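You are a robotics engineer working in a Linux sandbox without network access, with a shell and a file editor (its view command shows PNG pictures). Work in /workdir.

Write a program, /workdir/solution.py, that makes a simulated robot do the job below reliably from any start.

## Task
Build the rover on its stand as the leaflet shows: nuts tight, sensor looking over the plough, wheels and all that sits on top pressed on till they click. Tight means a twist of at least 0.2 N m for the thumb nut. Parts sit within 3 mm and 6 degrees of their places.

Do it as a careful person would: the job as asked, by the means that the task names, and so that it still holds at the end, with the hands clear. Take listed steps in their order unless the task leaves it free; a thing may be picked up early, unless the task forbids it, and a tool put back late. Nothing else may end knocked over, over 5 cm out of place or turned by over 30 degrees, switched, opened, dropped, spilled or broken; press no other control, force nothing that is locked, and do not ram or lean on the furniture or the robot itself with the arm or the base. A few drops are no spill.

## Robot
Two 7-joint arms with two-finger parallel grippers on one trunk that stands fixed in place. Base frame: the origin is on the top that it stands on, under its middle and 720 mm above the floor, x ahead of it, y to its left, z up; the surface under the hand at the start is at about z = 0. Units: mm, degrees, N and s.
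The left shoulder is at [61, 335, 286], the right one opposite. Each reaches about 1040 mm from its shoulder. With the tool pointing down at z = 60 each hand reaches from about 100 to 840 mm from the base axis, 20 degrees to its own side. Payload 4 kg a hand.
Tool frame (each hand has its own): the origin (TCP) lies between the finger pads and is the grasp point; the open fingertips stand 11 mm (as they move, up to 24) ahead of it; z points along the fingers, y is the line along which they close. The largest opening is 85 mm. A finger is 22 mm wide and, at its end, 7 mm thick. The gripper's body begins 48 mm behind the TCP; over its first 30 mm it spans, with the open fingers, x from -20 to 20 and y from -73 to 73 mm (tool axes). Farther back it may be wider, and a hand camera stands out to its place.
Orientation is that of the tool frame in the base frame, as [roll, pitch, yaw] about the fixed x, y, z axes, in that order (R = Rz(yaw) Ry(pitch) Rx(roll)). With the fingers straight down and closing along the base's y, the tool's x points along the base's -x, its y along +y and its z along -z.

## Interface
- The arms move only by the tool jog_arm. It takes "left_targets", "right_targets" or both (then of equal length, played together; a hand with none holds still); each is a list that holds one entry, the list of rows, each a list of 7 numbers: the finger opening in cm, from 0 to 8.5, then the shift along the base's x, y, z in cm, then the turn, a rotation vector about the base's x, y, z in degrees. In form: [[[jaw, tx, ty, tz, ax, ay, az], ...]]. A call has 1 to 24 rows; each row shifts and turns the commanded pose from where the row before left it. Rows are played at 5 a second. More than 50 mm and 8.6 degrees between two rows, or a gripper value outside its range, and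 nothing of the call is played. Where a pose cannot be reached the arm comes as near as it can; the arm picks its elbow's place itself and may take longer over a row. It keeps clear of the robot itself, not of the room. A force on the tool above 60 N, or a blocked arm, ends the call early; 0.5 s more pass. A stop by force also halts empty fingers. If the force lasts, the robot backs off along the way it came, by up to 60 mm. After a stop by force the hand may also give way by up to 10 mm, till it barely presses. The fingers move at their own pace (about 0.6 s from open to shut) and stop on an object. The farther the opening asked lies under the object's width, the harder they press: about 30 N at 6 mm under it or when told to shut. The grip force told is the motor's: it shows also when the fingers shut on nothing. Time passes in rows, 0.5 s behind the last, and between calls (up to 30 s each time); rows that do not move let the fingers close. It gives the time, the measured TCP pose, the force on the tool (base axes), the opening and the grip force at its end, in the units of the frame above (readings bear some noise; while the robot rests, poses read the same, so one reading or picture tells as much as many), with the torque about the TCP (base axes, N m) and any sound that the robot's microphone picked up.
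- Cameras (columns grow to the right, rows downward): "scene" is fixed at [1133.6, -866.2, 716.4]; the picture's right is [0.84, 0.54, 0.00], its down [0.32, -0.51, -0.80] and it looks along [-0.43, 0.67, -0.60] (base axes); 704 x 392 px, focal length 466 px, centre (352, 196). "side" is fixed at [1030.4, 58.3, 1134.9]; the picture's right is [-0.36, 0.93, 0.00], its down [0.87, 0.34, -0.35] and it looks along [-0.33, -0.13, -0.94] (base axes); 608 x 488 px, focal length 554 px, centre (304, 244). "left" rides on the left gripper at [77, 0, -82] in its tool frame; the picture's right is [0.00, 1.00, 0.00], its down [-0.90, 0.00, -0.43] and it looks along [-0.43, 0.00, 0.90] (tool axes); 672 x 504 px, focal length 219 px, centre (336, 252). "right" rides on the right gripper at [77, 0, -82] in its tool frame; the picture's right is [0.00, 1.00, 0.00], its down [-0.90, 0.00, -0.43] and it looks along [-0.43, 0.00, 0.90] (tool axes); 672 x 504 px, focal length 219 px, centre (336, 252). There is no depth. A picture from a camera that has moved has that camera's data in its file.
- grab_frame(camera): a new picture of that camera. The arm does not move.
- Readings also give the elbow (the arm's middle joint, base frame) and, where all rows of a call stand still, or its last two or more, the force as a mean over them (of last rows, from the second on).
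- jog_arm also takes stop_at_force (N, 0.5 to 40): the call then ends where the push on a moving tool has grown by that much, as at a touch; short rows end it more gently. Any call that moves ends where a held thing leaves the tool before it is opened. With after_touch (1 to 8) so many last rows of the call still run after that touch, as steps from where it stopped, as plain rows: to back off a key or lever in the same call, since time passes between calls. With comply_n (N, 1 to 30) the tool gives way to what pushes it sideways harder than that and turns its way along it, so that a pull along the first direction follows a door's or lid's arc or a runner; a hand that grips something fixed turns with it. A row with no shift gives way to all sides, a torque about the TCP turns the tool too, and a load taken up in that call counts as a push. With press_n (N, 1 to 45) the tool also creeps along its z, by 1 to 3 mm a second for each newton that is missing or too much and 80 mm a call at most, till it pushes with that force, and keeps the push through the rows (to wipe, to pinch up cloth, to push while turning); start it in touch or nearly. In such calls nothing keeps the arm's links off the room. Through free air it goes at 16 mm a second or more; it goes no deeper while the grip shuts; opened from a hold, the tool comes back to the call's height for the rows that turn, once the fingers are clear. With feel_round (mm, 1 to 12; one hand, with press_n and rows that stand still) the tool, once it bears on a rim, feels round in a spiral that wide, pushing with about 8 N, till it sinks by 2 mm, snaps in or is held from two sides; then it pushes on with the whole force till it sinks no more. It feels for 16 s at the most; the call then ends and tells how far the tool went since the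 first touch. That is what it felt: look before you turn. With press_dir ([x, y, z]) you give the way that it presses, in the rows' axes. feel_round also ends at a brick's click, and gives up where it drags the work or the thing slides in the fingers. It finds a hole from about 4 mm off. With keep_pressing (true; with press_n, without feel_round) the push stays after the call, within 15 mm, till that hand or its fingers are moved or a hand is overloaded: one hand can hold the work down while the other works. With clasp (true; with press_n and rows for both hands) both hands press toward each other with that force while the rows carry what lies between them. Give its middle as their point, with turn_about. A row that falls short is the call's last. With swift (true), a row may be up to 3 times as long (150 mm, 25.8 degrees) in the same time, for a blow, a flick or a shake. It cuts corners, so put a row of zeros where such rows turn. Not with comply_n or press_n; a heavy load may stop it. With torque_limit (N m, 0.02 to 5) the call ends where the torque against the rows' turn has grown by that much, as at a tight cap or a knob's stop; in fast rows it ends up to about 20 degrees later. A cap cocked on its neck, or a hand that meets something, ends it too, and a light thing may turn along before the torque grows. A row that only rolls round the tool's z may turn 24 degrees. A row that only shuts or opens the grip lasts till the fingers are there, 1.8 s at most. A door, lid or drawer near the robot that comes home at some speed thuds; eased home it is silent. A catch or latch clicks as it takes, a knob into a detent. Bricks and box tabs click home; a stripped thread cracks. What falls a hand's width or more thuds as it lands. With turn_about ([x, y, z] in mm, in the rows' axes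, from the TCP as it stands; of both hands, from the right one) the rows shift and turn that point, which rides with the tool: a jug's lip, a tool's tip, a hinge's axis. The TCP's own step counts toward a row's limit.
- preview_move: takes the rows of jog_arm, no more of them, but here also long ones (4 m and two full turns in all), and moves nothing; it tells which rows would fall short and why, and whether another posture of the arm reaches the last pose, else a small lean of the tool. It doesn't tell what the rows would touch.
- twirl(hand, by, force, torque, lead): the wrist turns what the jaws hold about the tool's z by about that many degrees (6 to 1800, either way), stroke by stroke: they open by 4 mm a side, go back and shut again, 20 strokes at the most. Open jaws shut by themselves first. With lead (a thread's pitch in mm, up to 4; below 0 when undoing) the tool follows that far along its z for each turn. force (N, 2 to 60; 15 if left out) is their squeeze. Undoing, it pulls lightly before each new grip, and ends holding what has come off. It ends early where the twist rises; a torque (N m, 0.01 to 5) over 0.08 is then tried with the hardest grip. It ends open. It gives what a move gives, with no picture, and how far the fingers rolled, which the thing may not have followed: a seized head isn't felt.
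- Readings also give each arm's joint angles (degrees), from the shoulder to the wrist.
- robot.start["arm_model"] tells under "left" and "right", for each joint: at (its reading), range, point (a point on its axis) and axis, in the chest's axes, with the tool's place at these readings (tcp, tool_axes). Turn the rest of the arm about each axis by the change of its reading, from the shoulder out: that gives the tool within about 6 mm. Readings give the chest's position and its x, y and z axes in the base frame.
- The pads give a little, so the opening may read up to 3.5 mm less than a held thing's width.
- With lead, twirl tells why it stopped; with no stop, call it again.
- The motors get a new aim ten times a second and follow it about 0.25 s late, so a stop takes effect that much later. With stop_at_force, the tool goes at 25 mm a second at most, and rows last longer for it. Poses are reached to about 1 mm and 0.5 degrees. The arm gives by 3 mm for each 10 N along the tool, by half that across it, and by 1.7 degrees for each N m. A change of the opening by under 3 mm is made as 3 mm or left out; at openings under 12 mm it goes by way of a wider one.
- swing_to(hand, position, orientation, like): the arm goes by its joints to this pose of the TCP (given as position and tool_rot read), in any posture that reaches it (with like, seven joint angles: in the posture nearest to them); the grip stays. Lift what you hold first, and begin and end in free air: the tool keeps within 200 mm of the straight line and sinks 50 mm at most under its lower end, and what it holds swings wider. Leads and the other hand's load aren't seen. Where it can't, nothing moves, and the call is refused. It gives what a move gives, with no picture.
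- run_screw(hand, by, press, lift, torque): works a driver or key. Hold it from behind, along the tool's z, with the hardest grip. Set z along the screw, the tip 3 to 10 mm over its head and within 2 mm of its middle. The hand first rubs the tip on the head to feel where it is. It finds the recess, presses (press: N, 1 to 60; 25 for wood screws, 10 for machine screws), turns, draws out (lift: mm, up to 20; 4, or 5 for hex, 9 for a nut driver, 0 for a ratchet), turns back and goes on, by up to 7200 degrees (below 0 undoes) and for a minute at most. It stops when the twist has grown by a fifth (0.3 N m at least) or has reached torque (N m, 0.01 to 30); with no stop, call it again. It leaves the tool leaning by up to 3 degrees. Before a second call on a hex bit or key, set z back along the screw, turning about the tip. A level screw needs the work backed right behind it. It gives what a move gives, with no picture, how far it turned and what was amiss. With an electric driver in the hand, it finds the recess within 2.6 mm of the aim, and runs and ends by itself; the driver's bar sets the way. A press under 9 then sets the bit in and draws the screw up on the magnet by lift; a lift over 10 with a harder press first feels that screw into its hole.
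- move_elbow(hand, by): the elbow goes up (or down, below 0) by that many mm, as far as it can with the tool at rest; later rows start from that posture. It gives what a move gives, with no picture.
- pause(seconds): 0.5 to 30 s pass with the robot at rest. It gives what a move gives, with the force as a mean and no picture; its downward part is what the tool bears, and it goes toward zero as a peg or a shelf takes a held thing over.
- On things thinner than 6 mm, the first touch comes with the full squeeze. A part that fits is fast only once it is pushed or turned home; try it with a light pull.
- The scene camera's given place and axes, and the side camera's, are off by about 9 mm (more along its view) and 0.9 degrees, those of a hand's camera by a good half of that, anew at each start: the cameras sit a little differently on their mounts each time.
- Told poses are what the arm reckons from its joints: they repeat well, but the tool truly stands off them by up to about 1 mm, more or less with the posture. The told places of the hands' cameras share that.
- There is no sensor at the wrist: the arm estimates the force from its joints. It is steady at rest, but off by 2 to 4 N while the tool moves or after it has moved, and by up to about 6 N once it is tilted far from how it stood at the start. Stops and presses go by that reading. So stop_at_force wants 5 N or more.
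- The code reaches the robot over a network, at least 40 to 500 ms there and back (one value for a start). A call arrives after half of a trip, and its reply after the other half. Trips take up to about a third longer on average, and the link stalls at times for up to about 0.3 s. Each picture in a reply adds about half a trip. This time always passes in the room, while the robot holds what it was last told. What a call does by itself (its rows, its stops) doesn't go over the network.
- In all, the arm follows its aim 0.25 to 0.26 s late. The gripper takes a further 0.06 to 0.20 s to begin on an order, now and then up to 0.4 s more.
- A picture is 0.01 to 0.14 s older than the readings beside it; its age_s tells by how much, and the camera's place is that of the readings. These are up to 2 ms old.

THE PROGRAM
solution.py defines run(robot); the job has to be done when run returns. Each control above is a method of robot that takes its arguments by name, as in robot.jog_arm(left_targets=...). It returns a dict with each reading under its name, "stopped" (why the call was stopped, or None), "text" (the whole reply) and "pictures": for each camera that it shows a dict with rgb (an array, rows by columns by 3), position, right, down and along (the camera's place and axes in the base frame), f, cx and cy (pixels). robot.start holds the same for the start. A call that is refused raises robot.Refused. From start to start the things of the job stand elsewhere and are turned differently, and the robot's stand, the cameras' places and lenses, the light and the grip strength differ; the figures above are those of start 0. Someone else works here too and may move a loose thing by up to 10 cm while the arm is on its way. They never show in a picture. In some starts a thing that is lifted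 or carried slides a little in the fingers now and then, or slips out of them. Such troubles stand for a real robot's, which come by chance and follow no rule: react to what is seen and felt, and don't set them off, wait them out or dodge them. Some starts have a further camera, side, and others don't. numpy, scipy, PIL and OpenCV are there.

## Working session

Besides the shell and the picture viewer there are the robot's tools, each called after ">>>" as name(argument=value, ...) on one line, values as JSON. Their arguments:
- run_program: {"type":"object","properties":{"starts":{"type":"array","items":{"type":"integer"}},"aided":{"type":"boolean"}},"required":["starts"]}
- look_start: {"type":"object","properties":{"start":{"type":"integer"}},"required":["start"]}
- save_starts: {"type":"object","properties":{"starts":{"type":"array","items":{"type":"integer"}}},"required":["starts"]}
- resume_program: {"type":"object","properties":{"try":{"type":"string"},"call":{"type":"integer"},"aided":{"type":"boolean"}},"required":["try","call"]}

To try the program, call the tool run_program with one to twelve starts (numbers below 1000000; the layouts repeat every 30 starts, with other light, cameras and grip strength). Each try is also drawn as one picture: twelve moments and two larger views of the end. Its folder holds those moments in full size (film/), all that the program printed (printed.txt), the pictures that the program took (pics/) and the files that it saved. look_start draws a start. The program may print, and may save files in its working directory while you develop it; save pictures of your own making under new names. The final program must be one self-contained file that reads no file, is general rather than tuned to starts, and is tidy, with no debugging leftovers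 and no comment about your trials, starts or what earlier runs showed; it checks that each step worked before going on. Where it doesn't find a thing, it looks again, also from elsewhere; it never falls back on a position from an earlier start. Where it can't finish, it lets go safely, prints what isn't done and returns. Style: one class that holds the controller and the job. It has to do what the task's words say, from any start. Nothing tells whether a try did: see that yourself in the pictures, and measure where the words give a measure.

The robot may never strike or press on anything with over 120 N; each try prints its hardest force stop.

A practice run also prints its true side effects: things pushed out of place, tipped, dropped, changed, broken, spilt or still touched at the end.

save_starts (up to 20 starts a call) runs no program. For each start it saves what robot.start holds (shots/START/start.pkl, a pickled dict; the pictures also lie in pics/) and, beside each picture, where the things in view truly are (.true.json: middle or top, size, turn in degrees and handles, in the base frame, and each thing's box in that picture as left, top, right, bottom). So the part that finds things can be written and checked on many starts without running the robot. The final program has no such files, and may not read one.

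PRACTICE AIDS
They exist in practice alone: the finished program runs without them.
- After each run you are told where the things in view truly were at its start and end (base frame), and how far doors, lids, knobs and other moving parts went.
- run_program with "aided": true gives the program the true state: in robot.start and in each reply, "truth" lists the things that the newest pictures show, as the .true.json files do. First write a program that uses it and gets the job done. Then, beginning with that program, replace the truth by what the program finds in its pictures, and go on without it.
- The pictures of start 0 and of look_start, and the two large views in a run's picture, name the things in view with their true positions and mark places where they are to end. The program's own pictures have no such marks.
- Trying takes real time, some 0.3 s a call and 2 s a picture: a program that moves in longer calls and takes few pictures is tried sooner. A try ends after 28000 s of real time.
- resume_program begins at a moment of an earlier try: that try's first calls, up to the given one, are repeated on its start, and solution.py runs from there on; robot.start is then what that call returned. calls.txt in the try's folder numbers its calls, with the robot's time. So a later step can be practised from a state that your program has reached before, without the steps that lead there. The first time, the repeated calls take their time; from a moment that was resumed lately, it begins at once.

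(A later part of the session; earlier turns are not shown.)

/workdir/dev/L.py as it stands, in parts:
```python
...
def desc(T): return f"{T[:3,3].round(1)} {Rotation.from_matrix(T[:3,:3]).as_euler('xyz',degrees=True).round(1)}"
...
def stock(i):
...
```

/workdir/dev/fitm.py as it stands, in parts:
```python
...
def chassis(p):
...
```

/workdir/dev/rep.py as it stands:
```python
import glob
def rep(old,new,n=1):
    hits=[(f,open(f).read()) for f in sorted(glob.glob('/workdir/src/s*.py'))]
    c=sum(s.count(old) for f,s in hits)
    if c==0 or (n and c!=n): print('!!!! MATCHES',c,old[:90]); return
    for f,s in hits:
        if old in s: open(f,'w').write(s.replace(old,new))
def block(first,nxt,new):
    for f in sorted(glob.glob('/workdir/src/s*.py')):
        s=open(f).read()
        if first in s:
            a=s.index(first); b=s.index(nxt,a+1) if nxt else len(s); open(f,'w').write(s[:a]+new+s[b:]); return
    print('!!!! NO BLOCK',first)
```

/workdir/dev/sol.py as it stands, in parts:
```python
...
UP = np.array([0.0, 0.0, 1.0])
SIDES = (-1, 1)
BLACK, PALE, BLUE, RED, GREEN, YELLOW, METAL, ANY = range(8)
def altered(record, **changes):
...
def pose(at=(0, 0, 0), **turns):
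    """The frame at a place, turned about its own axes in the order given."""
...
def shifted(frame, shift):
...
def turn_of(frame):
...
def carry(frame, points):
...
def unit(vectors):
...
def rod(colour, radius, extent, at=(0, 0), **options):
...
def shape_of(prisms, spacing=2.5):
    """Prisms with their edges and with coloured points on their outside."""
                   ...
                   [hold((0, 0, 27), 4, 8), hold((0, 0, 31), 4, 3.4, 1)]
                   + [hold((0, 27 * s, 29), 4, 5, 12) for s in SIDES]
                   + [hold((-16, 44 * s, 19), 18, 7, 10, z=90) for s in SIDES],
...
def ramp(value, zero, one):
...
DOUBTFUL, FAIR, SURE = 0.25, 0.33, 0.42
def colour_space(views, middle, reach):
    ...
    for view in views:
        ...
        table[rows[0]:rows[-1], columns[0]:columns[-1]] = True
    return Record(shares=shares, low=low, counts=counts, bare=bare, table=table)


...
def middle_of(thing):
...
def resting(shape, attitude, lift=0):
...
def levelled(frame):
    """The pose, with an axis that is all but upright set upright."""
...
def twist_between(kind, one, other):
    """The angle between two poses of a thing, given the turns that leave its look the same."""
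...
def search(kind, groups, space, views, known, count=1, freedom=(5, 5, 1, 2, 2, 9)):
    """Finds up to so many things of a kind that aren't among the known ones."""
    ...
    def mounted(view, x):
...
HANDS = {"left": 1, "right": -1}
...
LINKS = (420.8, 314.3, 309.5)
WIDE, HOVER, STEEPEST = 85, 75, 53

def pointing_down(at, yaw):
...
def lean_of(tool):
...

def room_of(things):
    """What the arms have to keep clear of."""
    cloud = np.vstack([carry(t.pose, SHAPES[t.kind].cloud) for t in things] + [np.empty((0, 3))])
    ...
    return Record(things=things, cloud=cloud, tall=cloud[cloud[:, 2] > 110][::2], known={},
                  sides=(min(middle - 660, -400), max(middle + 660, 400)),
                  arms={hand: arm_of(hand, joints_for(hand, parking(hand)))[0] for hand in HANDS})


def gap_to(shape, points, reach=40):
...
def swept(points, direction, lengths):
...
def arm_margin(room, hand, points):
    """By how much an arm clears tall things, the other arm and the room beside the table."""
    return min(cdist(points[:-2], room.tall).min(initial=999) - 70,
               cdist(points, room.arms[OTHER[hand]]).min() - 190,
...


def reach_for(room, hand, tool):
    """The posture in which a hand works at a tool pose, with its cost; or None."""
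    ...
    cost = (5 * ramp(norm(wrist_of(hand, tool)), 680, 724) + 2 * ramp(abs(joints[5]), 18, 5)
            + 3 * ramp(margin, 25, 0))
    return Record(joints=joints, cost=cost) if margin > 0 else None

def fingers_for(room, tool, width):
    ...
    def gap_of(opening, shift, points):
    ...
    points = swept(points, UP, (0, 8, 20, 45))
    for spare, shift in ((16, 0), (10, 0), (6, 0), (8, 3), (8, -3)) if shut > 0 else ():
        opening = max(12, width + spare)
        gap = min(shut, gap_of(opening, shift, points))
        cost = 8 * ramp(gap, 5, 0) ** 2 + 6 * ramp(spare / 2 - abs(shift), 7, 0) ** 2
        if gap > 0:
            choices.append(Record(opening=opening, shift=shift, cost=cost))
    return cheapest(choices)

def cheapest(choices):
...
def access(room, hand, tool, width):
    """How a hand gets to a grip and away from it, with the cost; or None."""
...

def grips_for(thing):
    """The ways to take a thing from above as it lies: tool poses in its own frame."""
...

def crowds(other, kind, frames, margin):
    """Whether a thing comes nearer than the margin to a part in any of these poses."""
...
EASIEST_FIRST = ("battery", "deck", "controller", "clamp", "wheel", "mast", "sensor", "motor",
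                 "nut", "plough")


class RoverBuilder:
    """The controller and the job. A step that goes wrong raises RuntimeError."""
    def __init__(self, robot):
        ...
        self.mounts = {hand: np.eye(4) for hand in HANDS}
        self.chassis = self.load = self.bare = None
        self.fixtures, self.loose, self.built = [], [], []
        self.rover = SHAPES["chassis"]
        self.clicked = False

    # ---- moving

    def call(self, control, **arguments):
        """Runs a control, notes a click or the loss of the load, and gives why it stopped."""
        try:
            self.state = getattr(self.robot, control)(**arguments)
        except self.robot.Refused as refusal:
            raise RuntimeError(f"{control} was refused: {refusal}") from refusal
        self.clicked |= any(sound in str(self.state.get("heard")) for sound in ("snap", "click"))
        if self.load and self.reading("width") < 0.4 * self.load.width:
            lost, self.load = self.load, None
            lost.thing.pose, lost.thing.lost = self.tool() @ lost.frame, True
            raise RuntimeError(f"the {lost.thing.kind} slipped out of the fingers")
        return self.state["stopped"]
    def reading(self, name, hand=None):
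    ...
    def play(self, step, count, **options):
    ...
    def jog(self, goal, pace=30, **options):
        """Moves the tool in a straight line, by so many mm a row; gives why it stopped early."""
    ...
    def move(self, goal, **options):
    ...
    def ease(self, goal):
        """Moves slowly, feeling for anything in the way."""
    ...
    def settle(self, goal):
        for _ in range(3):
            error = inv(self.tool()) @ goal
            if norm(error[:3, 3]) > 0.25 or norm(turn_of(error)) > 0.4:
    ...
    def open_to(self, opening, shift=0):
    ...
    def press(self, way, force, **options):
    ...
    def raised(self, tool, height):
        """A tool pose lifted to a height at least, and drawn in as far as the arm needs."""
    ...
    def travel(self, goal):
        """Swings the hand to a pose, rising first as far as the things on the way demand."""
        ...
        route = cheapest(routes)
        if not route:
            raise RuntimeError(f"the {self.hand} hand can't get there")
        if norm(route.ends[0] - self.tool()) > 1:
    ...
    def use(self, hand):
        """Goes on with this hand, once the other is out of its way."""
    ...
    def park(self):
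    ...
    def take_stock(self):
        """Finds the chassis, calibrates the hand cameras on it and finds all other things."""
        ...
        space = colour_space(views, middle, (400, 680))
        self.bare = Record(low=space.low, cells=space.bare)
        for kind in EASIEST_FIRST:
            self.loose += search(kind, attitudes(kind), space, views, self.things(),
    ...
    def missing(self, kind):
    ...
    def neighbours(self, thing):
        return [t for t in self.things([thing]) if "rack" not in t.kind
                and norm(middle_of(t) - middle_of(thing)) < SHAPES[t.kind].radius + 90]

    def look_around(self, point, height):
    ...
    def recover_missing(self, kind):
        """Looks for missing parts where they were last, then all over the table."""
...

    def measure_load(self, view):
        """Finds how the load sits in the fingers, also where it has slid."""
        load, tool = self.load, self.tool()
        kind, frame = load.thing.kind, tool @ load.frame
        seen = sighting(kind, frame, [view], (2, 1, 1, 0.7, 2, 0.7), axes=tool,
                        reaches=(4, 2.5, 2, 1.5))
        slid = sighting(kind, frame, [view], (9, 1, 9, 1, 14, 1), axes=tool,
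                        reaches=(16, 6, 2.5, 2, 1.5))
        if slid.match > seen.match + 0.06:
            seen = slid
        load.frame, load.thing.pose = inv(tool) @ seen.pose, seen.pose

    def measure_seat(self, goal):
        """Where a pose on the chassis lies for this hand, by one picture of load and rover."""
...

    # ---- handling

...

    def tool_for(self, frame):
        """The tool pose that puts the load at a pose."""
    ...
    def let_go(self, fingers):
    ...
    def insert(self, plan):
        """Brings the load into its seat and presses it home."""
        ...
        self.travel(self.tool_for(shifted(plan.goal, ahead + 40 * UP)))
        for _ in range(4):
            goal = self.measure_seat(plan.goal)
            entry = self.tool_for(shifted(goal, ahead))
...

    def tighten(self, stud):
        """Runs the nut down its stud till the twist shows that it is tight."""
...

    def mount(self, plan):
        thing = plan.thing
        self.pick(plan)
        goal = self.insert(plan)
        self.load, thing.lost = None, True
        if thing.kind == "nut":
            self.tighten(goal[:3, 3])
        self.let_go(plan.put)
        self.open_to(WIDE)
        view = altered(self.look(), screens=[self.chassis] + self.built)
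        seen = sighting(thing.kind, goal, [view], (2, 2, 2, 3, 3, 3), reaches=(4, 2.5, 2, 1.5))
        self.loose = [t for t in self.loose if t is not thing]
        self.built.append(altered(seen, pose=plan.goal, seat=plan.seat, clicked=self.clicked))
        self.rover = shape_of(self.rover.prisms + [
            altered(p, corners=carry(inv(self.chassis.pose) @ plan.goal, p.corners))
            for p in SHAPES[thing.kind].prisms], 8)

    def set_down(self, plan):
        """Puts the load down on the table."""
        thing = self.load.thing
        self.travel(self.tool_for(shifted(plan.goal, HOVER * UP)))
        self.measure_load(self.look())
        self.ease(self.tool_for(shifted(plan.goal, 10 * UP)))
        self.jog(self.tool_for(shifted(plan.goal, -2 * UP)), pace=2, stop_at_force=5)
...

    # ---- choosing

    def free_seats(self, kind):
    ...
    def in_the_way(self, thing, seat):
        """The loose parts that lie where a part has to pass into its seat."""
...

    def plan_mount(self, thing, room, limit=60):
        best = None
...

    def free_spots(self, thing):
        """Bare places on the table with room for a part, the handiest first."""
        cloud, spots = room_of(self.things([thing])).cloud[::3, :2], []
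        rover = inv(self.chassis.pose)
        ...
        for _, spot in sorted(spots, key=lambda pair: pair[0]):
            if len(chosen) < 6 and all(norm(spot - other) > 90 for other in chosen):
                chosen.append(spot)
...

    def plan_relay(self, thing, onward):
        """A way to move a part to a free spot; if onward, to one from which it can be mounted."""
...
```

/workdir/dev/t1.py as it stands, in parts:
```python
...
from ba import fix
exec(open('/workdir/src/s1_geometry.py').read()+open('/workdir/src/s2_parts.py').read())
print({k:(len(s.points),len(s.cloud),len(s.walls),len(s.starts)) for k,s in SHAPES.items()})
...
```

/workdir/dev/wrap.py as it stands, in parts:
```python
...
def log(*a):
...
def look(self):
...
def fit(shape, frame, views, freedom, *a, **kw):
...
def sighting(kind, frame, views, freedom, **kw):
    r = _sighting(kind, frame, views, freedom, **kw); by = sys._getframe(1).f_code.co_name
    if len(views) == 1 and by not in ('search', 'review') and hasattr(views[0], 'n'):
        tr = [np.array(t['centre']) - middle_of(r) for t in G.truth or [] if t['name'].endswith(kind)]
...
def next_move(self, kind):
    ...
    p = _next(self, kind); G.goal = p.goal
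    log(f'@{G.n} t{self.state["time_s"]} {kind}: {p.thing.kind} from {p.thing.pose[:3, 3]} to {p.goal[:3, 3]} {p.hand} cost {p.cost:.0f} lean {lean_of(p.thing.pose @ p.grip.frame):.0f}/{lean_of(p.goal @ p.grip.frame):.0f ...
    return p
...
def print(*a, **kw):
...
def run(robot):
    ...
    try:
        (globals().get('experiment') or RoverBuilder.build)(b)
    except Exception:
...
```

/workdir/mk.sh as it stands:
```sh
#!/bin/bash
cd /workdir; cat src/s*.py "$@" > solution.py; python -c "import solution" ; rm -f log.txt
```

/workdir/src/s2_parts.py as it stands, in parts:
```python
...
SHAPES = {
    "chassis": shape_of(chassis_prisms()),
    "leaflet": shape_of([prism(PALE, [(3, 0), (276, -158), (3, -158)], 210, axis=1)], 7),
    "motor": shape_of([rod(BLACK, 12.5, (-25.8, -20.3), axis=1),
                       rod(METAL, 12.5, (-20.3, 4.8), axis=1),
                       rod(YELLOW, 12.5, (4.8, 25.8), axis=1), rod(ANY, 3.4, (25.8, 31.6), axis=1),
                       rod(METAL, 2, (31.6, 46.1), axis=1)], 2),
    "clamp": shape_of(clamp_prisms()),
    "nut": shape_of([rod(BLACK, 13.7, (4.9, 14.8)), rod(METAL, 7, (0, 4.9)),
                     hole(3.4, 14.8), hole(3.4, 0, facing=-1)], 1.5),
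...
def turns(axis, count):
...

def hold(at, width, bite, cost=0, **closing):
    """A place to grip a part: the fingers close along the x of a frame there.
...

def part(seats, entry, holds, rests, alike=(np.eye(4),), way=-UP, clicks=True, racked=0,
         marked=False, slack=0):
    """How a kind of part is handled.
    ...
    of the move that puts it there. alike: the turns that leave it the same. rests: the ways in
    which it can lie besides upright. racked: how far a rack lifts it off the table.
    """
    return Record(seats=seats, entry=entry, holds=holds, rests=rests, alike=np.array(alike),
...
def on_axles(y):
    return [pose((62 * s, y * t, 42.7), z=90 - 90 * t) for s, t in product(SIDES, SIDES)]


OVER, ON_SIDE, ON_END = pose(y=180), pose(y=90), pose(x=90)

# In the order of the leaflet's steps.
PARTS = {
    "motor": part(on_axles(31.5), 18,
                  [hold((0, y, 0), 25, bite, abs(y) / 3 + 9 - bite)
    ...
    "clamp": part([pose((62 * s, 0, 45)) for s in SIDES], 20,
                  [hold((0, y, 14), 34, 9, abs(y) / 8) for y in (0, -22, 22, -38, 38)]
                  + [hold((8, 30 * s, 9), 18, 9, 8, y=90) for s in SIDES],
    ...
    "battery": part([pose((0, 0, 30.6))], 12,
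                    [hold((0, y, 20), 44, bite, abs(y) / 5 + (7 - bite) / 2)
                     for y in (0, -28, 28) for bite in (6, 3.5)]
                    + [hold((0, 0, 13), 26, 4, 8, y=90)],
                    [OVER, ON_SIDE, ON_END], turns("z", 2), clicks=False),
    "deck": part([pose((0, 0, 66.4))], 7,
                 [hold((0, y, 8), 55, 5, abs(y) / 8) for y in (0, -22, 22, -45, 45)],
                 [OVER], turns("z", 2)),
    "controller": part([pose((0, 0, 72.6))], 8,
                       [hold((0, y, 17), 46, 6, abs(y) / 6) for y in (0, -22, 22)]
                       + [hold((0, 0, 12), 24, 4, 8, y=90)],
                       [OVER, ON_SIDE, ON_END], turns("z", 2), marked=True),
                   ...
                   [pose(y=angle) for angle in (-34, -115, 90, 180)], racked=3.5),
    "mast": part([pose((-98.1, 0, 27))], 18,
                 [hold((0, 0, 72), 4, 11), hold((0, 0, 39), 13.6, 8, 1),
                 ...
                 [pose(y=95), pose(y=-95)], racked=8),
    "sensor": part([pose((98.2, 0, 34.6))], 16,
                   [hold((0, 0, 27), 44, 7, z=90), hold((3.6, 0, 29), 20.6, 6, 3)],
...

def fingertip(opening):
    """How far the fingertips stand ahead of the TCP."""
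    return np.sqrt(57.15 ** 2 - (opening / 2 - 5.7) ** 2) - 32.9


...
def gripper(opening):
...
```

View /workdir/tmp/a.jpg

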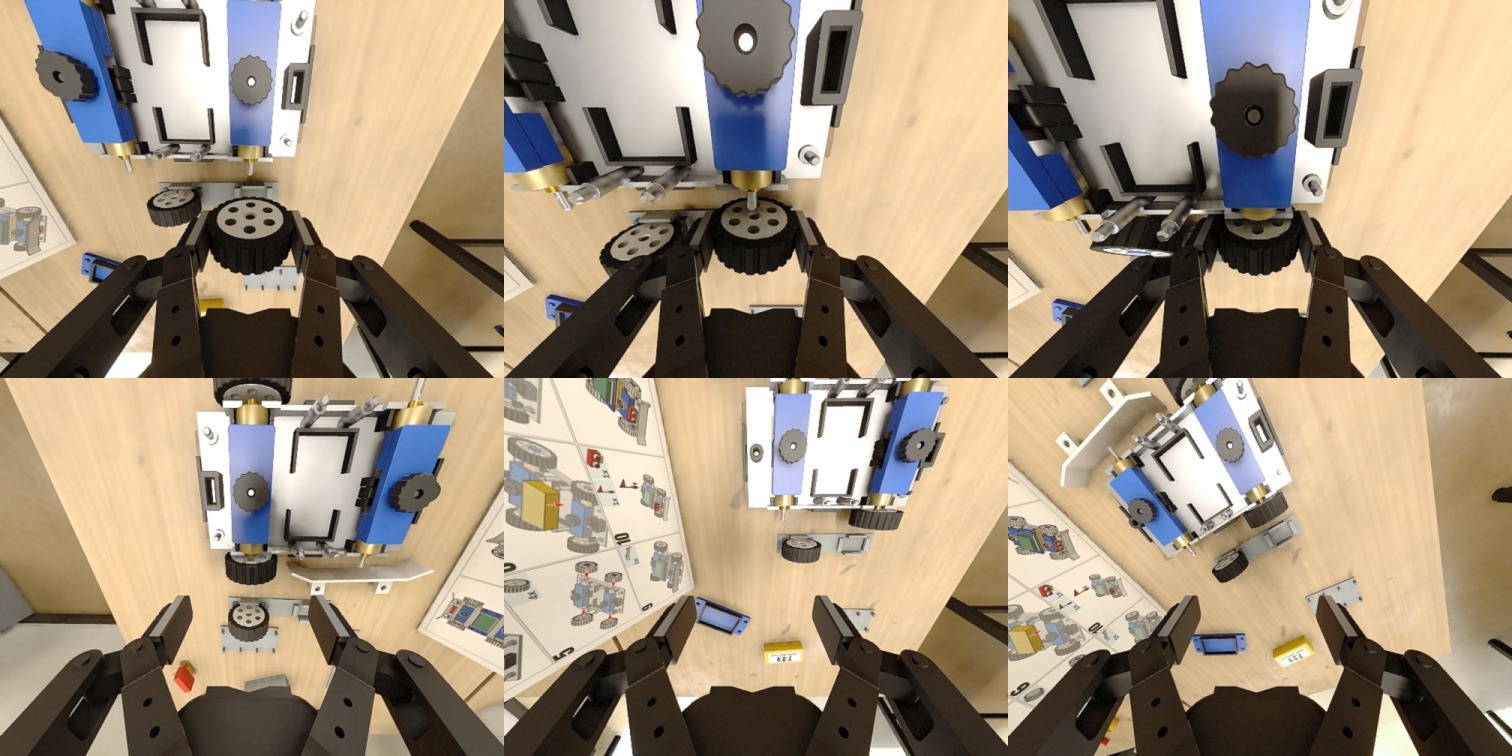

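```bash
cd /workdir/dev; cat > ed1.py <<'E'
from rep import *
# ---- parts
block('    "motor": shape_of(','    "clamp": shape_of','''    "motor": shape_of([rod(BLACK, 12.2, (-25.6, -20.1), axis=1),
                       rod(METAL, 12.2, (-20.1, 4.8), axis=1),
                       rod(YELLOW, 12.3, (4.8, 25.6), axis=1), rod(ANY, 3.5, (25.6, 31.4), axis=1),
                       rod(METAL, 2, (31.4, 46), axis=1)], 2),
''')
rep('rod(BLACK, 13.7, (4.9, 14.8))','rod(BLACK, 13.5, (4.9, 14.8))')
block('def hold(','def part(','''def hold(at, width, bite, cost=0, skews=(0,), **closing):
    """A place to grip a part: the fingers close along the x of a frame there.

    The fingertips reach past that place by the bite. Fingers that come askew by one of the
    skews turn the part square to themselves as they close.
    """
    return Record(frame=pose(at, **closing), width=width, bite=bite, cost=cost, skews=skews)


''')
rep('''racked: how far a rack lifts it off the table.
''','''racked: how far a rack lifts it off the table. marked: the
    turns that leave it the same change its look. slack: how far over its seat a push leaves it.
''')
rep('y * t, 42.7)','y * t, 42.3)')
rep('''pose(y=90), pose(x=90)
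''','''pose(y=90), pose(x=90)
ASKEW = (0, -15, 15, -30, 30, -42, 42)
''')
rep('hold((0, y, 14), 34, 9, abs(y) / 8)','hold((0, y, 14), 34, 9, abs(y) / 8, (0,) if y else ASKEW)\n                  ')
rep('''[hold((0, y, 20), 44, bite, abs(y) / 5 + (7 - bite) / 2)
                     for y in (0, -28, 28) for bite in (6, 3.5)]
                    + [hold((0, 0, 13), 26, 4, 8, y=90)],''','''[hold((0, y, 20), 44, bite, abs(y) / 5 + (7 - bite) / 2)
                     for y in (0, -28, 28) for bite in (6, 3.5)]
                    + [hold((0, 0, 16), 44, 8, 1, ASKEW), hold((0, 0, 13), 26, 4, 8, y=90)],''')
rep('[hold((0, y, 8), 55, 5, abs(y) / 8) for','[hold((0, y, 8), 55, 5, abs(y) / 8, (0,) if y else ASKEW)\n                  for')
rep('''[hold((0, y, 17), 46, 6, abs(y) / 6) for y in (0, -22, 22)]
                       + [hold((0, 0, 12), 24, 4, 8, y=90)],''','''[hold((0, y, 17), 46, 6, abs(y) / 6, (0,) if y else ASKEW)
                        for y in (0, -22, 22)]
                       + [hold((0, 0, 17), 72, 6, 4, z=90), hold((0, 0, 12), 24, 4, 8, y=90)],''')
rep('pose((0, 0, 72.6))','pose((0, 0, 72.3))')
s=open('/workdir/src/s2_parts.py').read()
a,b,c=s.index('    "mast": part('),s.index('    "sensor": part('),s.index('}\n\n\ndef fingertip')
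open('/workdir/src/s2_parts.py','w').write(s[:a]+s[b:c]+s[a:b]+s[c:])
rep('return Record(shares=shares, low=low, counts=counts, bare=bare, table=table)','return Record(shares=shares, low=low, counts=counts, table=table)')
# ---- planner
rep('''def room_of(things):
    """What the arms have to keep clear of."""''','''def room_of(things, shunned=()):
    """What the arms have to keep clear of, and the tool poses that they had better not use."""''')
rep('''                  sides=(min(middle - 660, -400), max(middle + 660, 400)),''','''                  sides=(min(middle - 660, -400), max(middle + 660, 400)), shunned=shunned,''')
rep('.min(initial=999) - 70','.min(initial=999) - 62')
rep('+ 3 * ramp(margin, 25, 0))','''+ 10 * ramp(margin, 35, 0) ** 2
            + 9 * sum(norm((tool - other) * [50, 50, 50, 1]) < 12 for other in room.shunned))''')
block('    for spare, shift in ((16, 0)','    return cheapest(choices)','''    for spare, shift in ((16, 0), (10, 0), (6, 0), (8, 3), (8, -3)) if shut > 0 else ():
        opening = max(12, width + spare)
        gap = min(shut, gap_of(opening, shift, points)) if opening <= WIDE else 0
        cost = 8 * ramp(gap, 5, 0) ** 2 + 6 * ramp(spare / 2 - abs(shift), 7, 0) ** 2
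        if gap > 0:
            choices.append(Record(opening=opening, shift=shift, cost=cost))
''')
block('def grips_for','def crowds','''def tilted(frame, tilt, width, bite):
    """The tool that leans about a frame's y, with its fingertips past the origin by the bite."""
    sine, cosine = -np.sin(np.radians(tilt)), np.cos(np.radians(tilt))
    x = 11 * np.clip(sine / 0.6, -1, 1) - bite * sine
    z = fingertip(width) - (bite - (11 * np.sign(sine) - x) * sine) / cosine
    return frame @ pose(y=tilt) @ pose((-x, 0, -z))


def grips_for(thing):
    """The ways to take a thing from above as it lies.

    In the thing's own frame, aim is the tool before the fingers close and frame the tool after.
    """
    traits, own, tried = PARTS[thing.kind], inv(thing.pose), []
    for turn, spot, side in product(traits.alike, traits.holds, SIDES):
        frame = thing.pose @ turn @ spot.frame
        closing, down = side * frame[:3, 0], unit(frame[:3, 0] * frame[2, 0] - UP)
        frame[:3, :3] = np.c_[np.cross(closing, down), closing, down]
        key = (np.round(frame + spot.bite, 2) + 0.0).tobytes()
        if abs(closing[2]) > 0.65 or key in tried:
            continue
        tried.append(key)
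        for tilt, skew in product(TILTS, spot.skews):
            aim, tool = (tilted(frame @ pose(z=angle), tilt, spot.width,
                                min(spot.bite, frame[2, 3] - 2)) for angle in (skew, 0))
            across = (spot.width + 26 * abs(np.sin(np.radians(skew)))) / np.cos(np.radians(skew))
            cost = spot.cost + (lean_of(aim) / 16) ** 2 + 4 * abs(closing[2]) + abs(skew) / 3
            if lean_of(aim) < STEEPEST and across < WIDE - 6:
                yield Record(aim=own @ aim, frame=own @ tool, across=across, width=spot.width,
                             cost=cost)


def suits(room, thing, grip):
    """Whether the hand gets to a grip past the rest of the part, and that has room to turn."""
    shape = SHAPES[thing.kind]
    points = swept(carry(inv(grip.aim), shape.cloud), UP, (0, 10, 25, 45))
    around = carry(grip.frame @ inv(thing.pose @ grip.aim), room.cloud)
    return (gap_to(gripper(round(grip.across + 5)), points) > 0.5
            and (grip.across == grip.width or gap_to(shape, around) > 3))


def plan_move(room, thing, goal, fair_lean=16, limit=DEAREST):
    """The cheapest way to bring a thing to a pose in one grip, or None."""
    best, ends = None, goal @ PARTS[thing.kind].alike
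    for grip in sorted(grips_for(thing), key=lambda g: g.cost):
        leans = np.degrees(np.arccos(-(ends @ grip.frame)[:, 2, 2].clip(-1, 1)))
        costs = np.where(leans < STEEPEST, grip.cost + (leans / fair_lean) ** 2, np.inf)
        for hand in HANDS if costs.min() < limit else ():
            take = access(room, hand, thing.pose @ grip.aim, grip.across)
            for k in np.argsort(costs) if take and suits(room, thing, grip) else ():
                if costs[k] + take.cost >= limit:
                    break
                put = access(room, hand, ends[k] @ grip.frame, grip.width)
                if put:
                    cost = costs[k] + take.cost + put.cost + max(abs(put.joints - take.joints)) / 70
                    if cost < limit:
                        limit = cost
                        best = Record(thing=thing, hand=hand, grip=grip, take=take, put=put,
                                      goal=ends[k], seat=None, cost=cost)
    return best


def plan_drag(room, thing):
    """A way to slide a thing, with shut fingers on its top, to where it can be gripped."""
    shape, slides, plans = SHAPES[thing.kind], [], []
    for length, heading in product((35, 70), turns("z", 8)):
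        path = [shifted(thing.pose, way * heading[:3, 0]) for way in np.linspace(0, length, 6)]
        gaps = [gap_to(shape, carry(inv(frame), room.cloud)) for frame in path]
        if min(gaps[1:]) >= min(gaps[0], 4):
            then = plan_move(room, altered(thing, pose=path[-1]), path[-1])
            slides.append(then and Record(goal=path[-1], cost=then.cost + length / 20))
    skin = carry(thing.pose, shape.points)
    top = skin[skin[:, 2] > skin[:, 2].max() - 1]
    top = top[np.argsort(norm(top - middle_of(thing), axis=1))][::len(top) // 8 + 1]
    for slide in sorted(filter(None, slides), key=lambda s: s.cost):
        for point, yaw, tilt, hand in product(top, range(0, 360, 45), (0, -24, 24, -40, 40), HANDS):
            aim = inv(thing.pose) @ tilted(pointing_down(point, yaw), tilt, 0, 0)
            take = access(room, hand, thing.pose @ aim, 0)
            put = take and access(room, hand, slide.goal @ aim, 0)
            if put:
                cost = take.cost + put.cost + (tilt / 16) ** 2 + norm(point - top[0]) / 5
                plans.append(Record(thing=thing, hand=hand, grip=Record(aim=aim, width=0),
                                    take=altered(take, opening=0), goal=slide.goal, cost=cost))
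        if plans:
            break
    return cheapest(plans)


''')
rep('WIDE, HOVER, STEEPEST = 85, 75, 53','WIDE, HOVER, STEEPEST, DEAREST = 85, 75, 54, 80\nTILTS = (0, -12, 12, -24, 24, -35, 35, -45, 45, -53, 53)')
# ---- job
rep('self.chassis = self.load = self.bare = None','self.chassis = self.load = None')
rep('self.fixtures, self.loose, self.built = [], [], []','self.fixtures, self.loose, self.built, self.shunned = [], [], [], []')
rep('        self.bare = Record(low=space.low, cells=space.bare)\n','')
rep('        if not route:\n','        if not route or route.cost > 14:\n')
block('    def measure_load','    def measure_seat','''    def measure_load(self, view):
        """Finds how the load sits in the fingers, also where it has slid."""
        load, tool = self.load, self.tool()
        kind, frame = load.thing.kind, tool @ load.frame
        seen = sighting(kind, frame, [view], (4, 1, 0.2, 0.7, 2, 0.7), axes=tool)
        slid = sighting(kind, frame, [view], (9, 1, 9, 1, 14, 1), axes=tool,
                        reaches=(16, 6, 2.5, 2, 1.5))
        if slid.match > seen.match + 0.1:
            seen = slid
        load.frame, load.thing.pose = inv(tool) @ seen.pose, seen.pose

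''')
block('    # ---- handling','    def tool_for','''    def is_seated(self, thing, views):
        """Whether the views show a mounted part in its seat."""
        frame, _ = fit(self.rover, self.chassis.pose, views, (3, 3, 2, 0.5, 0.5, 1.2))
        goal = frame @ inv(self.chassis.pose) @ thing.pose
        screens = [altered(t, pose=goal @ inv(thing.pose) @ t.pose) for t in self.neighbours(thing)]
        seen = sighting(thing.kind, goal, [altered(view, screens=screens) for view in views],
                        (2, 2, 2, 3, 3, 3), reaches=(4, 2.5, 2, 1.5))
        return (seen.match > FAIR and twist_between(thing.kind, seen.pose, goal) < 6
                and norm(middle_of(seen) - middle_of(altered(thing, pose=goal))) < 3)

    def note_built(self, things):
        self.built = things
        self.rover = shape_of(SHAPES["chassis"].prisms + [
            altered(p, corners=carry(inv(self.chassis.pose) @ thing.pose, p.corners))
            for thing in things for p in SHAPES[thing.kind].prisms], 8)

    def confirm(self, thing, views):
        """Checks a mounted part, in doubt from all sides; one that is amiss counts as lost."""
        if not (self.is_seated(thing, views)
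                or self.is_seated(thing, self.look_around(middle_of(thing), 190))):
            self.note_built([t for t in self.built if t is not thing])
            self.loose.append(altered(thing, lost=True))
            raise RuntimeError(f"the {thing.kind} doesn't sit in its place")

    # ---- handling

    def approach(self, plan):
        """Looks at a part from close by and brings the fingers over it; gives the tool's aim."""
        thing = plan.thing
        self.use(plan.hand)
        hover = thing.pose @ plan.grip.aim @ pose(-HOVER * UP)
        self.travel(hover)
        self.opening = WIDE
        self.move(hover)
        view = altered(self.look(), screens=self.neighbours(thing))
        seen = sighting(thing.kind, thing.pose, [view], (4, 4, 0.3, 0.5, 0.5, 5))
        thing.lost = True
        if seen.match < FAIR:
            raise RuntimeError(f"the {thing.kind} isn't where it was")
        thing.pose = levelled(seen.pose)
        aim = thing.pose @ plan.grip.aim @ pose((0, plan.take.shift, 0))
        self.opening = float(plan.take.opening)
        self.move(aim @ pose(-(HOVER - 10) * UP))
        return aim

    def pick(self, plan):
        """Grips a part and lifts it."""
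        thing, aim = plan.thing, self.approach(plan)
        self.ease(aim)
        self.settle(aim)
        self.open_to(0, -plan.take.shift)
        self.play(np.zeros(6), 1)
        width = float(self.reading("width"))
        if abs(width - plan.grip.width) > 3:
            self.open_to(max(width + 8, plan.take.opening))
            raise RuntimeError(f"the fingers missed the {thing.kind}")
        thing.lost = False
        self.load = Record(thing=thing, frame=inv(plan.grip.frame), width=width, home=thing.pose)
        self.move(shifted(self.tool(), 25 * UP), pace=8)
        self.move(shifted(self.tool(), (HOVER - 25) * UP))

    def drag(self, plan):
        """Slides a part over the table with the fingertips on its top."""
        shift = (plan.goal - plan.thing.pose)[:3, 3]
        aim = self.approach(plan)
        self.ease(aim @ pose(-7 * UP))
        self.jog(aim @ pose(3 * UP), pace=2, stop_at_force=5)
        self.jog(shifted(self.tool(), shift), pace=4, press_n=7, press_dir=(-UP).tolist())
        plan.thing.pose = plan.goal
        self.move(self.tool() @ pose(-HOVER * UP), pace=15)

''')
block('            self.clicked = False\n            self.jog','    def tighten','''            self.clicked = False
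            self.jog(self.tool_for(shifted(goal, 2 * way)), pace=2, stop_at_force=6)
            short = (goal - self.tool() @ self.load.frame)[:3, 3] @ way - traits.slack
            if not self.clicked and (traits.clicks or short > 1.5):
                self.press(way, 25 if traits.clicks else 10, feel_round=3)
            goal = self.measure_seat(plan.goal)
            error = norm((goal - self.load.thing.pose)[:3, 3]) - traits.slack
            if traits.clicks and not self.clicked and error < 5:
                self.press(way, 35)
            if (self.clicked and error < 6) if traits.clicks else error < 3:
                return goal
            self.move(shifted(self.tool(), ahead), pace=8)
        raise RuntimeError(f"the {plan.thing.kind} doesn't go into its seat")

''')
rep('        for _ in range(4):\n            goal = self.measure_seat','        for _ in range(3):\n            goal = self.measure_seat')
block('    def mount(self','    # ---- choosing','''    def mount(self, plan):
        """Seats the load, lets go of it and checks it."""
        thing, goal = plan.thing, self.insert(plan)
        self.load, thing.lost = None, True
        if thing.kind == "nut":
            self.tighten(goal[:3, 3])
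        self.loose = [t for t in self.loose if t is not thing]
        self.note_built(self.built + [altered(thing, pose=plan.goal, seat=plan.seat, lost=False)])
        self.let_go(plan.put)
        self.open_to(WIDE)
        self.confirm(self.built[-1], [self.look()])

    def set_down(self, goal, fingers):
        """Puts the load down."""
        self.travel(self.tool_for(shifted(goal, HOVER * UP)))
        self.measure_load(self.look())
        self.ease(self.tool_for(shifted(goal, 25 * UP)))
        self.ease(self.tool_for(shifted(goal, 6 * UP)))
        self.jog(self.tool_for(shifted(goal, -2 * UP)), pace=2, stop_at_force=5)
        self.load.thing.pose = goal
        self.let_go(fingers)

''')
block('    def plan_mount','    def free_spots','''    def room(self, *but):
        return room_of(self.things(but), self.shunned)

    def plan_mount(self, thing, room, limit=DEAREST):
        best = None
        for seat in self.free_seats(thing.kind):
            if not any(t is other for t in self.in_the_way(thing, seat) for other in room.things):
                plan = plan_move(room, thing, self.chassis.pose @ seat,
                                 0.6 if thing.kind == "nut" else 8, limit)
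                if plan:
                    best, limit = altered(plan, seat=seat), plan.cost
        return best

''')
rep('room_of(self.things([thing])).cloud[::3, :2]','self.room(thing).cloud[::3, :2]')
rep('len(chosen) < 6 and','len(chosen) < 10 and')
block('    def plan_relay',None,'''    def places_at(self, spot, room, kind, attitude):
        """The poses in which a part can lie at a spot, clear of the things around it."""
        shape = SHAPES[kind]
        frames = [resting(shape, heading @ attitude) for heading in turns("z", 8)]
        frames = [shifted(f, (spot - carry(f, shape.middle)) * [1, 1, 0]) for f in frames]
        return [f for f in frames if gap_to(shape, carry(inv(f), room.cloud)) > 12]

    def plan_relay(self, thing, attitude=np.eye(4), onward=True, limit=DEAREST):
        """A way to move a part to a free spot; if onward, to one from which it can be mounted."""
        room, best = self.room(thing), None
        for count, spot in enumerate(self.free_spots(thing)):
            for goal in self.places_at(spot, room, thing.kind, attitude):
                plan = plan_move(room, thing, goal, limit=limit)
                if plan and onward:
                    then = self.plan_mount(altered(thing, pose=goal), room, limit - plan.cost)
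                    plan = then and altered(plan, cost=plan.cost + then.cost)
                if plan:
                    best, limit = plan, plan.cost
            if best and best.cost < 16 + 6 * count:
                break
        return best

    def helpful_moves(self, thing):
        """Tries moves that clear the way for a part, set it more upright or draw it out."""
        blocking = min((self.in_the_way(thing, s) for s in self.free_seats(thing.kind)), key=len)
        near = [t for t in self.neighbours(thing) + self.neighbours(self.chassis)
                if t is not thing and any(t is other for other in self.loose)]
        for other in blocking or [t for t in near if self.plan_mount(thing, self.room(thing, t))]:
            yield self.plan_relay(other)
            yield self.plan_relay(other, onward=False)
            yield plan_drag(self.room(other), other)
        for attitude in [np.eye(4)] + PARTS[thing.kind].rests:
            if attitude[2, 2] > thing.pose[2, 2] + 0.1:
                yield self.plan_relay(thing, attitude, onward=False)
        yield plan_drag(self.room(thing), thing)

    def next_move(self, kind):
        """The move that mounts a part of this kind, or one that makes that possible."""
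        parts = [t for t in self.loose if t.kind == kind and not t.lost]
        plan = cheapest(self.plan_mount(thing, self.room(thing)) for thing in parts)
        if not plan or plan.cost > 25:
            limit = plan.cost - 4 if plan else DEAREST
            plan = cheapest(self.plan_relay(thing, limit=limit) for thing in parts) or plan
        for thing in parts:
            plan = plan or next(filter(None, self.helpful_moves(thing)), None)
        if not plan:
            for thing in parts:
                thing.lost = True
            raise RuntimeError(f"no {kind} is within reach" if parts else f"no {kind} was found")
        return plan

    # ---- the steps

    def carry_out(self, plan):
        """Does a move; one that goes wrong is shunned from then on."""
        self.shunned += [plan.thing.pose @ plan.grip.aim, plan.goal @ plan.grip.aim]
        if not plan.grip.width:
            self.drag(plan)
        elif plan.seat is None:
            self.pick(plan)
            self.set_down(plan.goal, plan.put)
        else:
            self.pick(plan)
            self.mount(plan)
        del self.shunned[-2:]

    def put_away(self):
        """Puts the load back where it came from, or else on a free spot."""
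        load, room = self.load, self.room(self.load.thing)
        homes, load.home = [load.home] if load.home is not None else [], None
        spots = product([np.eye(4)] + PARTS[load.thing.kind].rests, self.free_spots(load.thing))
        for goal in homes + [place for attitude, spot in spots
                             for place in self.places_at(spot, room, load.thing.kind, attitude)]:
            tool = self.tool_for(goal)
            put = lean_of(tool) < STEEPEST and access(room, self.hand, tool, load.width)
            if put and put.cost < 9:
                self.shunned.append(tool)
                self.set_down(goal, put)
                return
        self.jog(shifted(self.tool(), -self.tool()[2, 3] * UP), pace=4, stop_at_force=5)
        load.thing.pose, load.thing.lost = self.tool() @ load.frame, True
        self.let_go(Record(opening=load.width + 12, shift=0))

    def complete(self, kind):
        """Fills all the seats of one kind of part, trying anew after a mishap."""
        for _ in range(len(self.free_seats(kind)) + SPARE_MOVES):
            try:
                if self.load:
                    self.put_away()
                if self.missing(kind):
                    self.recover_missing(kind)
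                self.carry_out(self.next_move(kind))
            except RuntimeError as mishap:
                print(f"Trying again: {mishap}.")
                self.jog(self.raised(self.tool(), self.tool()[2, 3] + 50), pace=10)
            if not self.free_seats(kind):
                return
        raise RuntimeError(f"the {kind} couldn't be mounted")

    def inspect(self):
        """Looks whether all that shows on the finished rover is still in its seat."""
        views = self.look_around(self.chassis.pose[:3, 3], 230)
        for thing in [t for t in self.built if PARTS[t.kind].clicks]:
            try:
                self.confirm(thing, views)
            except RuntimeError as fault:
                print(f"To be mended: {fault}.")

    def stand_clear(self):
        if self.load:
            self.put_away()
        self.park()

    def build(self):
        self.take_stock()
        for _ in range(2):
            kinds = [kind for kind in PARTS if self.free_seats(kind)]
            for kind in kinds:
                self.complete(kind)
            if kinds:
                self.inspect()

    def run(self):
        for stage in (self.build, self.stand_clear):
            try:
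                stage()
            except RuntimeError as trouble:
                print(f"Stopped: {trouble}.")
        left = [f"{len(self.free_seats(kind))} x {kind}" for kind in PARTS if self.free_seats(kind)]
        print(f"Not mounted: {', '.join(left)}." if left else "The rover is built.")


def run(robot):
    RoverBuilder(robot).run()
''')
rep('''                 "nut", "plough")
''','''                 "nut", "plough")
SPARE_MOVES = 10
''')
rep('''        return [t for t in self.things([thing]) if "rack" not in t.kind
                and norm(middle_of(t) - middle_of(thing)) < SHAPES[t.kind].radius + 90]''','''        reach = SHAPES[thing.kind].radius + 60
        return [t for t in self.things([thing]) if "rack" not in t.kind
                and norm(middle_of(t) - middle_of(thing)) < SHAPES[t.kind].radius + reach]''')
s=open('wrap.py').read()
s=s.replace('RoverBuilder.build)(b)','RoverBuilder.run)(b)')
s=s.replace("""lean {lean_of(p.thing.pose @ p.grip.frame):.0f}/{lean_of(p.goal @ p.grip.frame):.0f} w{p.grip.width} open {p.take.opening}/{p.put.opening} {"SEAT" if p.seat is not None else "TABLE"}')""","""lean {lean_of(p.thing.pose @ p.grip.aim):.0f}/{lean_of(p.goal @ p.grip.aim):.0f} ' + (f'w{p.grip.width} open {p.take.opening:.0f}/{p.put.opening:.0f} {"SEAT" if p.seat is not None else "TABLE"}' if p.grip.width else 'DRAG'))""")
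s=s.replace("if len(views) == 1 and by not in","if (len(views) == 1 or by == 'is_seated' and views) and by not in")
open('wrap.py','w').write(s)
E
python ed1.py; cat > t11.py <<'E'
from L import *
from multiprocessing import Pool
def simulate(b,o=''):
    t0=time.time()
    for kind in PARTS:
        if b.free_seats(kind): o+=' | '+kind[:3]
        for n in range(8):
            if not b.free_seats(kind): break
            try: p=b.next_move(kind)
            except RuntimeError as e:
                t=[t for t in b.loose if t.kind==kind]
                if not t: o+=' MISSING'; break
                for u in t: u.lost=False
                t=t[0]; o+=f' NONE{t.pose[:2,3].round()}'; s=b.free_seats(kind)[0]; p=Record(thing=t,seat=s,goal=b.chassis.pose@s)
            else:
                if not p.grip.width: p.seat=None; o+=' DRAG'
                elif p.grip.across>p.grip.width: o+=f' SKEW{norm(turn_of(inv(p.grip.aim)@p.grip.frame)):.0f}'
                o+=f" {'' if p.seat is not None else 'RELAY-'+p.thing.kind[:3]+'-'}{p.hand[0]}{p.cost:.0f}"+(f"/{lean_of(p.goal@p.grip.aim):.0f}" if lean_of(p.goal@p.grip.aim)>2 else '')
            if p.seat is None: p.thing.pose=p.goal
            else: b.loose=[t for t in b.loose if t is not p.thing]; b.built.append(altered(p.thing,pose=p.goal,seat=p.seat))
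    print(o,f'{time.time()-t0:.0f}s',flush=True)
def one(i): simulate(stock(i),f'{i}:')
if __name__=='__main__':
    Pool(2).map(one,[int(a) for a in sys.argv[1:]] or range(12),1)
E
timeout 570 python t11.py
```

```text
1: | mot l4 r7 r11 r12/12 | cla r4 r4 | nut r0 r1 | whe l6 r6 r7 r9 | bat SKEW30 RELAY-bat-r26/24 r7 | dec r3 | con SKEW15 l21/24 | plo r15/12 | sen RELAY-sen-l4 r4/12 | mas r1 20s
0: | mot r2 r3 l4 r16/12 | cla r4 r6 | nut r0 r1 | whe r6 r6 r8 r10 | bat r7 | dec r3 | con r18/24 | plo RELAY-plo-l34 r27/24 | sen RELAY-sen-l18/35 r3/12 | mas l2 32s
2: | mot r2 r3 l4 r15/12 | cla r4 r6 | nut r0 RELAY-nut-r7/24 r1 | whe r5 r6 l6 RELAY-sen-r10/12 r10 | bat r16/12 | dec r3 | con l13/24 | plo r27/24 | sen r3/12 | mas l2 31s
3: | mot l4 r7 r8 r10 | cla r4 l18/24 | nut r0 r1 | whe r6 l6 r6 RELAY-bat-r11/12 r6 | bat r9/12 | dec r3 | con r18/24 | plo r11 | sen r2 | mas l3 21s
4: | mot l3 l3 r8 l23/12 | cla l3 l4 | nut l2 RELAY-nut-r1 l1 | whe l5 r5 l6 l6 | bat r13/12 | dec l3 | con l9/12 | plo l12 | sen RELAY-sen-l14/24 l4/12 | mas l3 16s
5: | mot r2 r3 l4 r22/24 | cla r4 RELAY-cla-l6/12 r4 | nut r0 r0 | whe l6 r8 r9 r15 | bat r11/12 | dec r3 | con l13/24 | plo r36/10 | sen RELAY-sen-l5 r4 | mas l2 24s
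6: | mot r4 r7 r10 r23 | cla r4 r21/24 | nut r1 RELAY-nut-l1 r1 | whe r5 r6 r9 RELAY-con-l4 r14 | bat r8 | dec r3 | con r4/12 | plo r12 | sen r3 | mas r1 23s
7: | mot l3 r3 r4 l9/12 | cla r4 r9/12 | nut r0 RELAY-nut-r8/24 r1 | whe r5 r5 r6 RELAY-plo-l23 l6 | bat r7 | dec r4 | con l6/12 | plo r14 | sen l14/24 | mas l1 23s
8: | mot r3 r3 l3 r5 | cla r4 l13/12 | nut r0 RELAY-nut-r3/12 r0 | whe l6 r6 r6 r9 | bat r8 | dec r13 | con l7/12 | plo r14 | sen RELAY-sen-l3/12 r0 | mas l1 15s
9: | mot l4 r7 r11 r12/12 | cla r4 SKEW15 RELAY-cla-l18/24 r4 | nut r0 r1 | whe r6 r6 r6 RELAY-sen-r6 r8 | bat r7 | dec r4 | con l22/24 | plo RELAY-plo-l23/12 r13 | sen r0 | mas l3 29s
10: | mot r3 r3 l4 r20/12 | cla r4 SKEW42 RELAY-cla-r39/35 r4 | nut r0 r1 | whe r6 l6 r6 r10 | bat SKEW30 RELAY-bat-r24/24 r7 | dec r4 | con l17/24 | plo RELAY-plo-r27 r27/24 | sen RELAY-sen-l5 r4/12 | mas l2 34s
11: | mot r2 r2 l4 r22/12 | cla RELAY-cla-l22/35 r5 DRAG RELAY-cla-r8/24 r8/12 | nut r1 RELAY-nut-l12/35 r1 | whe l6 r6 r6 r9 | bat r17/24 | dec r7/12 | con l15/24 | plo RELAY-plo-l36/12 r27/24 | sen RELAY-sen-l6 r5/12 | mas l2 42s
```

```bash
cd /workdir/dev; python - <<'E'
from rep import *
rep('hold((0, 27 * s, 29), 4, 5, 12)','hold((0, 27 * s, 29), 4, 5, 6)')
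E
cat > v1.py <<'E'
from L import *
for i in (0,8):
  b=stock(i)
  for k in list(PARTS)[:7]:
    for s in PARTS[k].seats: b.built.append(Record(kind=k,pose=b.chassis.pose@s,seat=s,lost=False))
    b.loose=[t for t in b.loose if t.kind!=k]
  t=[t for t in b.loose if t.kind=='plough'][0]; room=b.room(t); t.pose=b.chassis.pose@PARTS['plough'].seats[0]; O=[]
  for g in grips_for(t):
    a=access(room,'right',t.pose@g.frame,g.width)
    if a and suits(room,t,g): O.append((round(g.cost+a.cost+(lean_of(t.pose@g.frame)/8)**2,1),desc(g.frame),g.width,a.opening,a.shift,round(reach_for(room,'right',t.pose@g.frame).cost,1),round(a.cost,1)))
  for o in sorted(O)[:7]: print(i,*o)
E
python v1.py
```

```text
0 21.2 [ 0.  23.4 50.5] [-180.   24.  -90.] 4 20 0 3.6 3.9
0 21.2 [ 0.  23.4 50.5] [180. -24.  90.] 4 20 0 3.6 3.9
0 22.5 [  0.  -28.6  49.9] [180.  12. -90.] 4 12 -3 3.7 13.6
0 22.5 [  0.  -28.6  49.9] [180. -12.  90.] 4 12 3 3.7 13.6
0 24.9 [-0.  -3.6 54.1] [-180.   24.  -90.] 4 12 -3 2.9 12.7
0 24.9 [-0.  -3.6 54.1] [180. -24.  90.] 4 12 3 2.9 12.7
0 26.7 [  0.  -30.6  50.5] [-180.   24.  -90.] 4 20 0 2.6 9.5
8 11.1 [ 0.  25.4 49.9] [-180.   12.  -90.] 4 20 0 0.3 2.3
8 11.1 [ 0.  25.4 49.9] [180. -12.  90.] 4 20 0 0.3 2.3
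8 11.5 [ 0.  -0.  51.7] [-180.    0.  -90.] 4 12 -3 0.6 10.5
8 11.5 [ 0.  -0.  51.7] [180.  -0.  90.] 4 12 3 0.6 10.5
8 13.4 [ -0.  -27.   48.1] [-180.    0.  -90.] 4 20 0 0.4 7.4
8 13.4 [ -0.  -27.   48.1] [180.  -0.  90.] 4 20 0 0.4 7.4
8 13.8 [-0.  -1.6 53.5] [-180.   12.  -90.] 4 12 -3 0.2 10.0
```

```bash
cd /workdir; ./mk.sh dev/wrap.py; cat > dev/sum.py <<'E'
import sys,glob,re
for d in sorted(glob.glob(f'/workdir/runs/{int(sys.argv[1]):03d}_*'),key=lambda d:int(d.split('start')[1])):
    if len(sys.argv)>2 and d.split('start')[1] not in sys.argv[2:]: continue
    o='== '+d.split('/')[-1]; prev=None
    for l in open(d+'/log.txt'):
        w=l.split()
        if not w: continue
        if l[0]=='@':
            lean=re.search(r'lean (\S+)',l)[1]
            o+=f" | {w[0][1:]}{w[3][:3]}"+{'SEAT':'','TABLE':'>T','DRAG':'>D'}[w[-1]]+('' if max(map(int,lean.split('/')))<16 else ' '+lean)
        elif l.startswith('>>>'): o+='\n   '+l[4:].strip()+'\n  '
        elif '!!ARM' in l and not re.search(r' 0(\.0)? N',l) or 'REFUSED' in l: o+='\n   '+l.strip()[:230]+'\n  '
        elif w[0][0]=='#':
            if 'feel_round' in l: o+=' f'
            elif 'press_n' in l: o+=' P'
            elif 'twirl' in l: o+='t'
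            elif "'stop_at_force': 6" not in l and "'stop_at_force': 5" not in l and ' None ' not in l: o+=' STOP'+w[0]
            if 'HEARD' in l: h=l.split('HEARD ')[1].strip(); o+='*' if h=='snap' else f'<{h}>'
        elif w[0]=='measure_load':
            if prev and prev[1]==w[1]:
                if float(w[3])>float(prev[3])+.1: o+=f" slid{w[1]}"
                elif float(prev[3])<.33: o+=f" low{w[1]}"
            prev=w
        elif l[0] not in ' @' or w[0]=='File': o+='\n'+l.rstrip()
    print(o)
E
```

```text
(no output)
```

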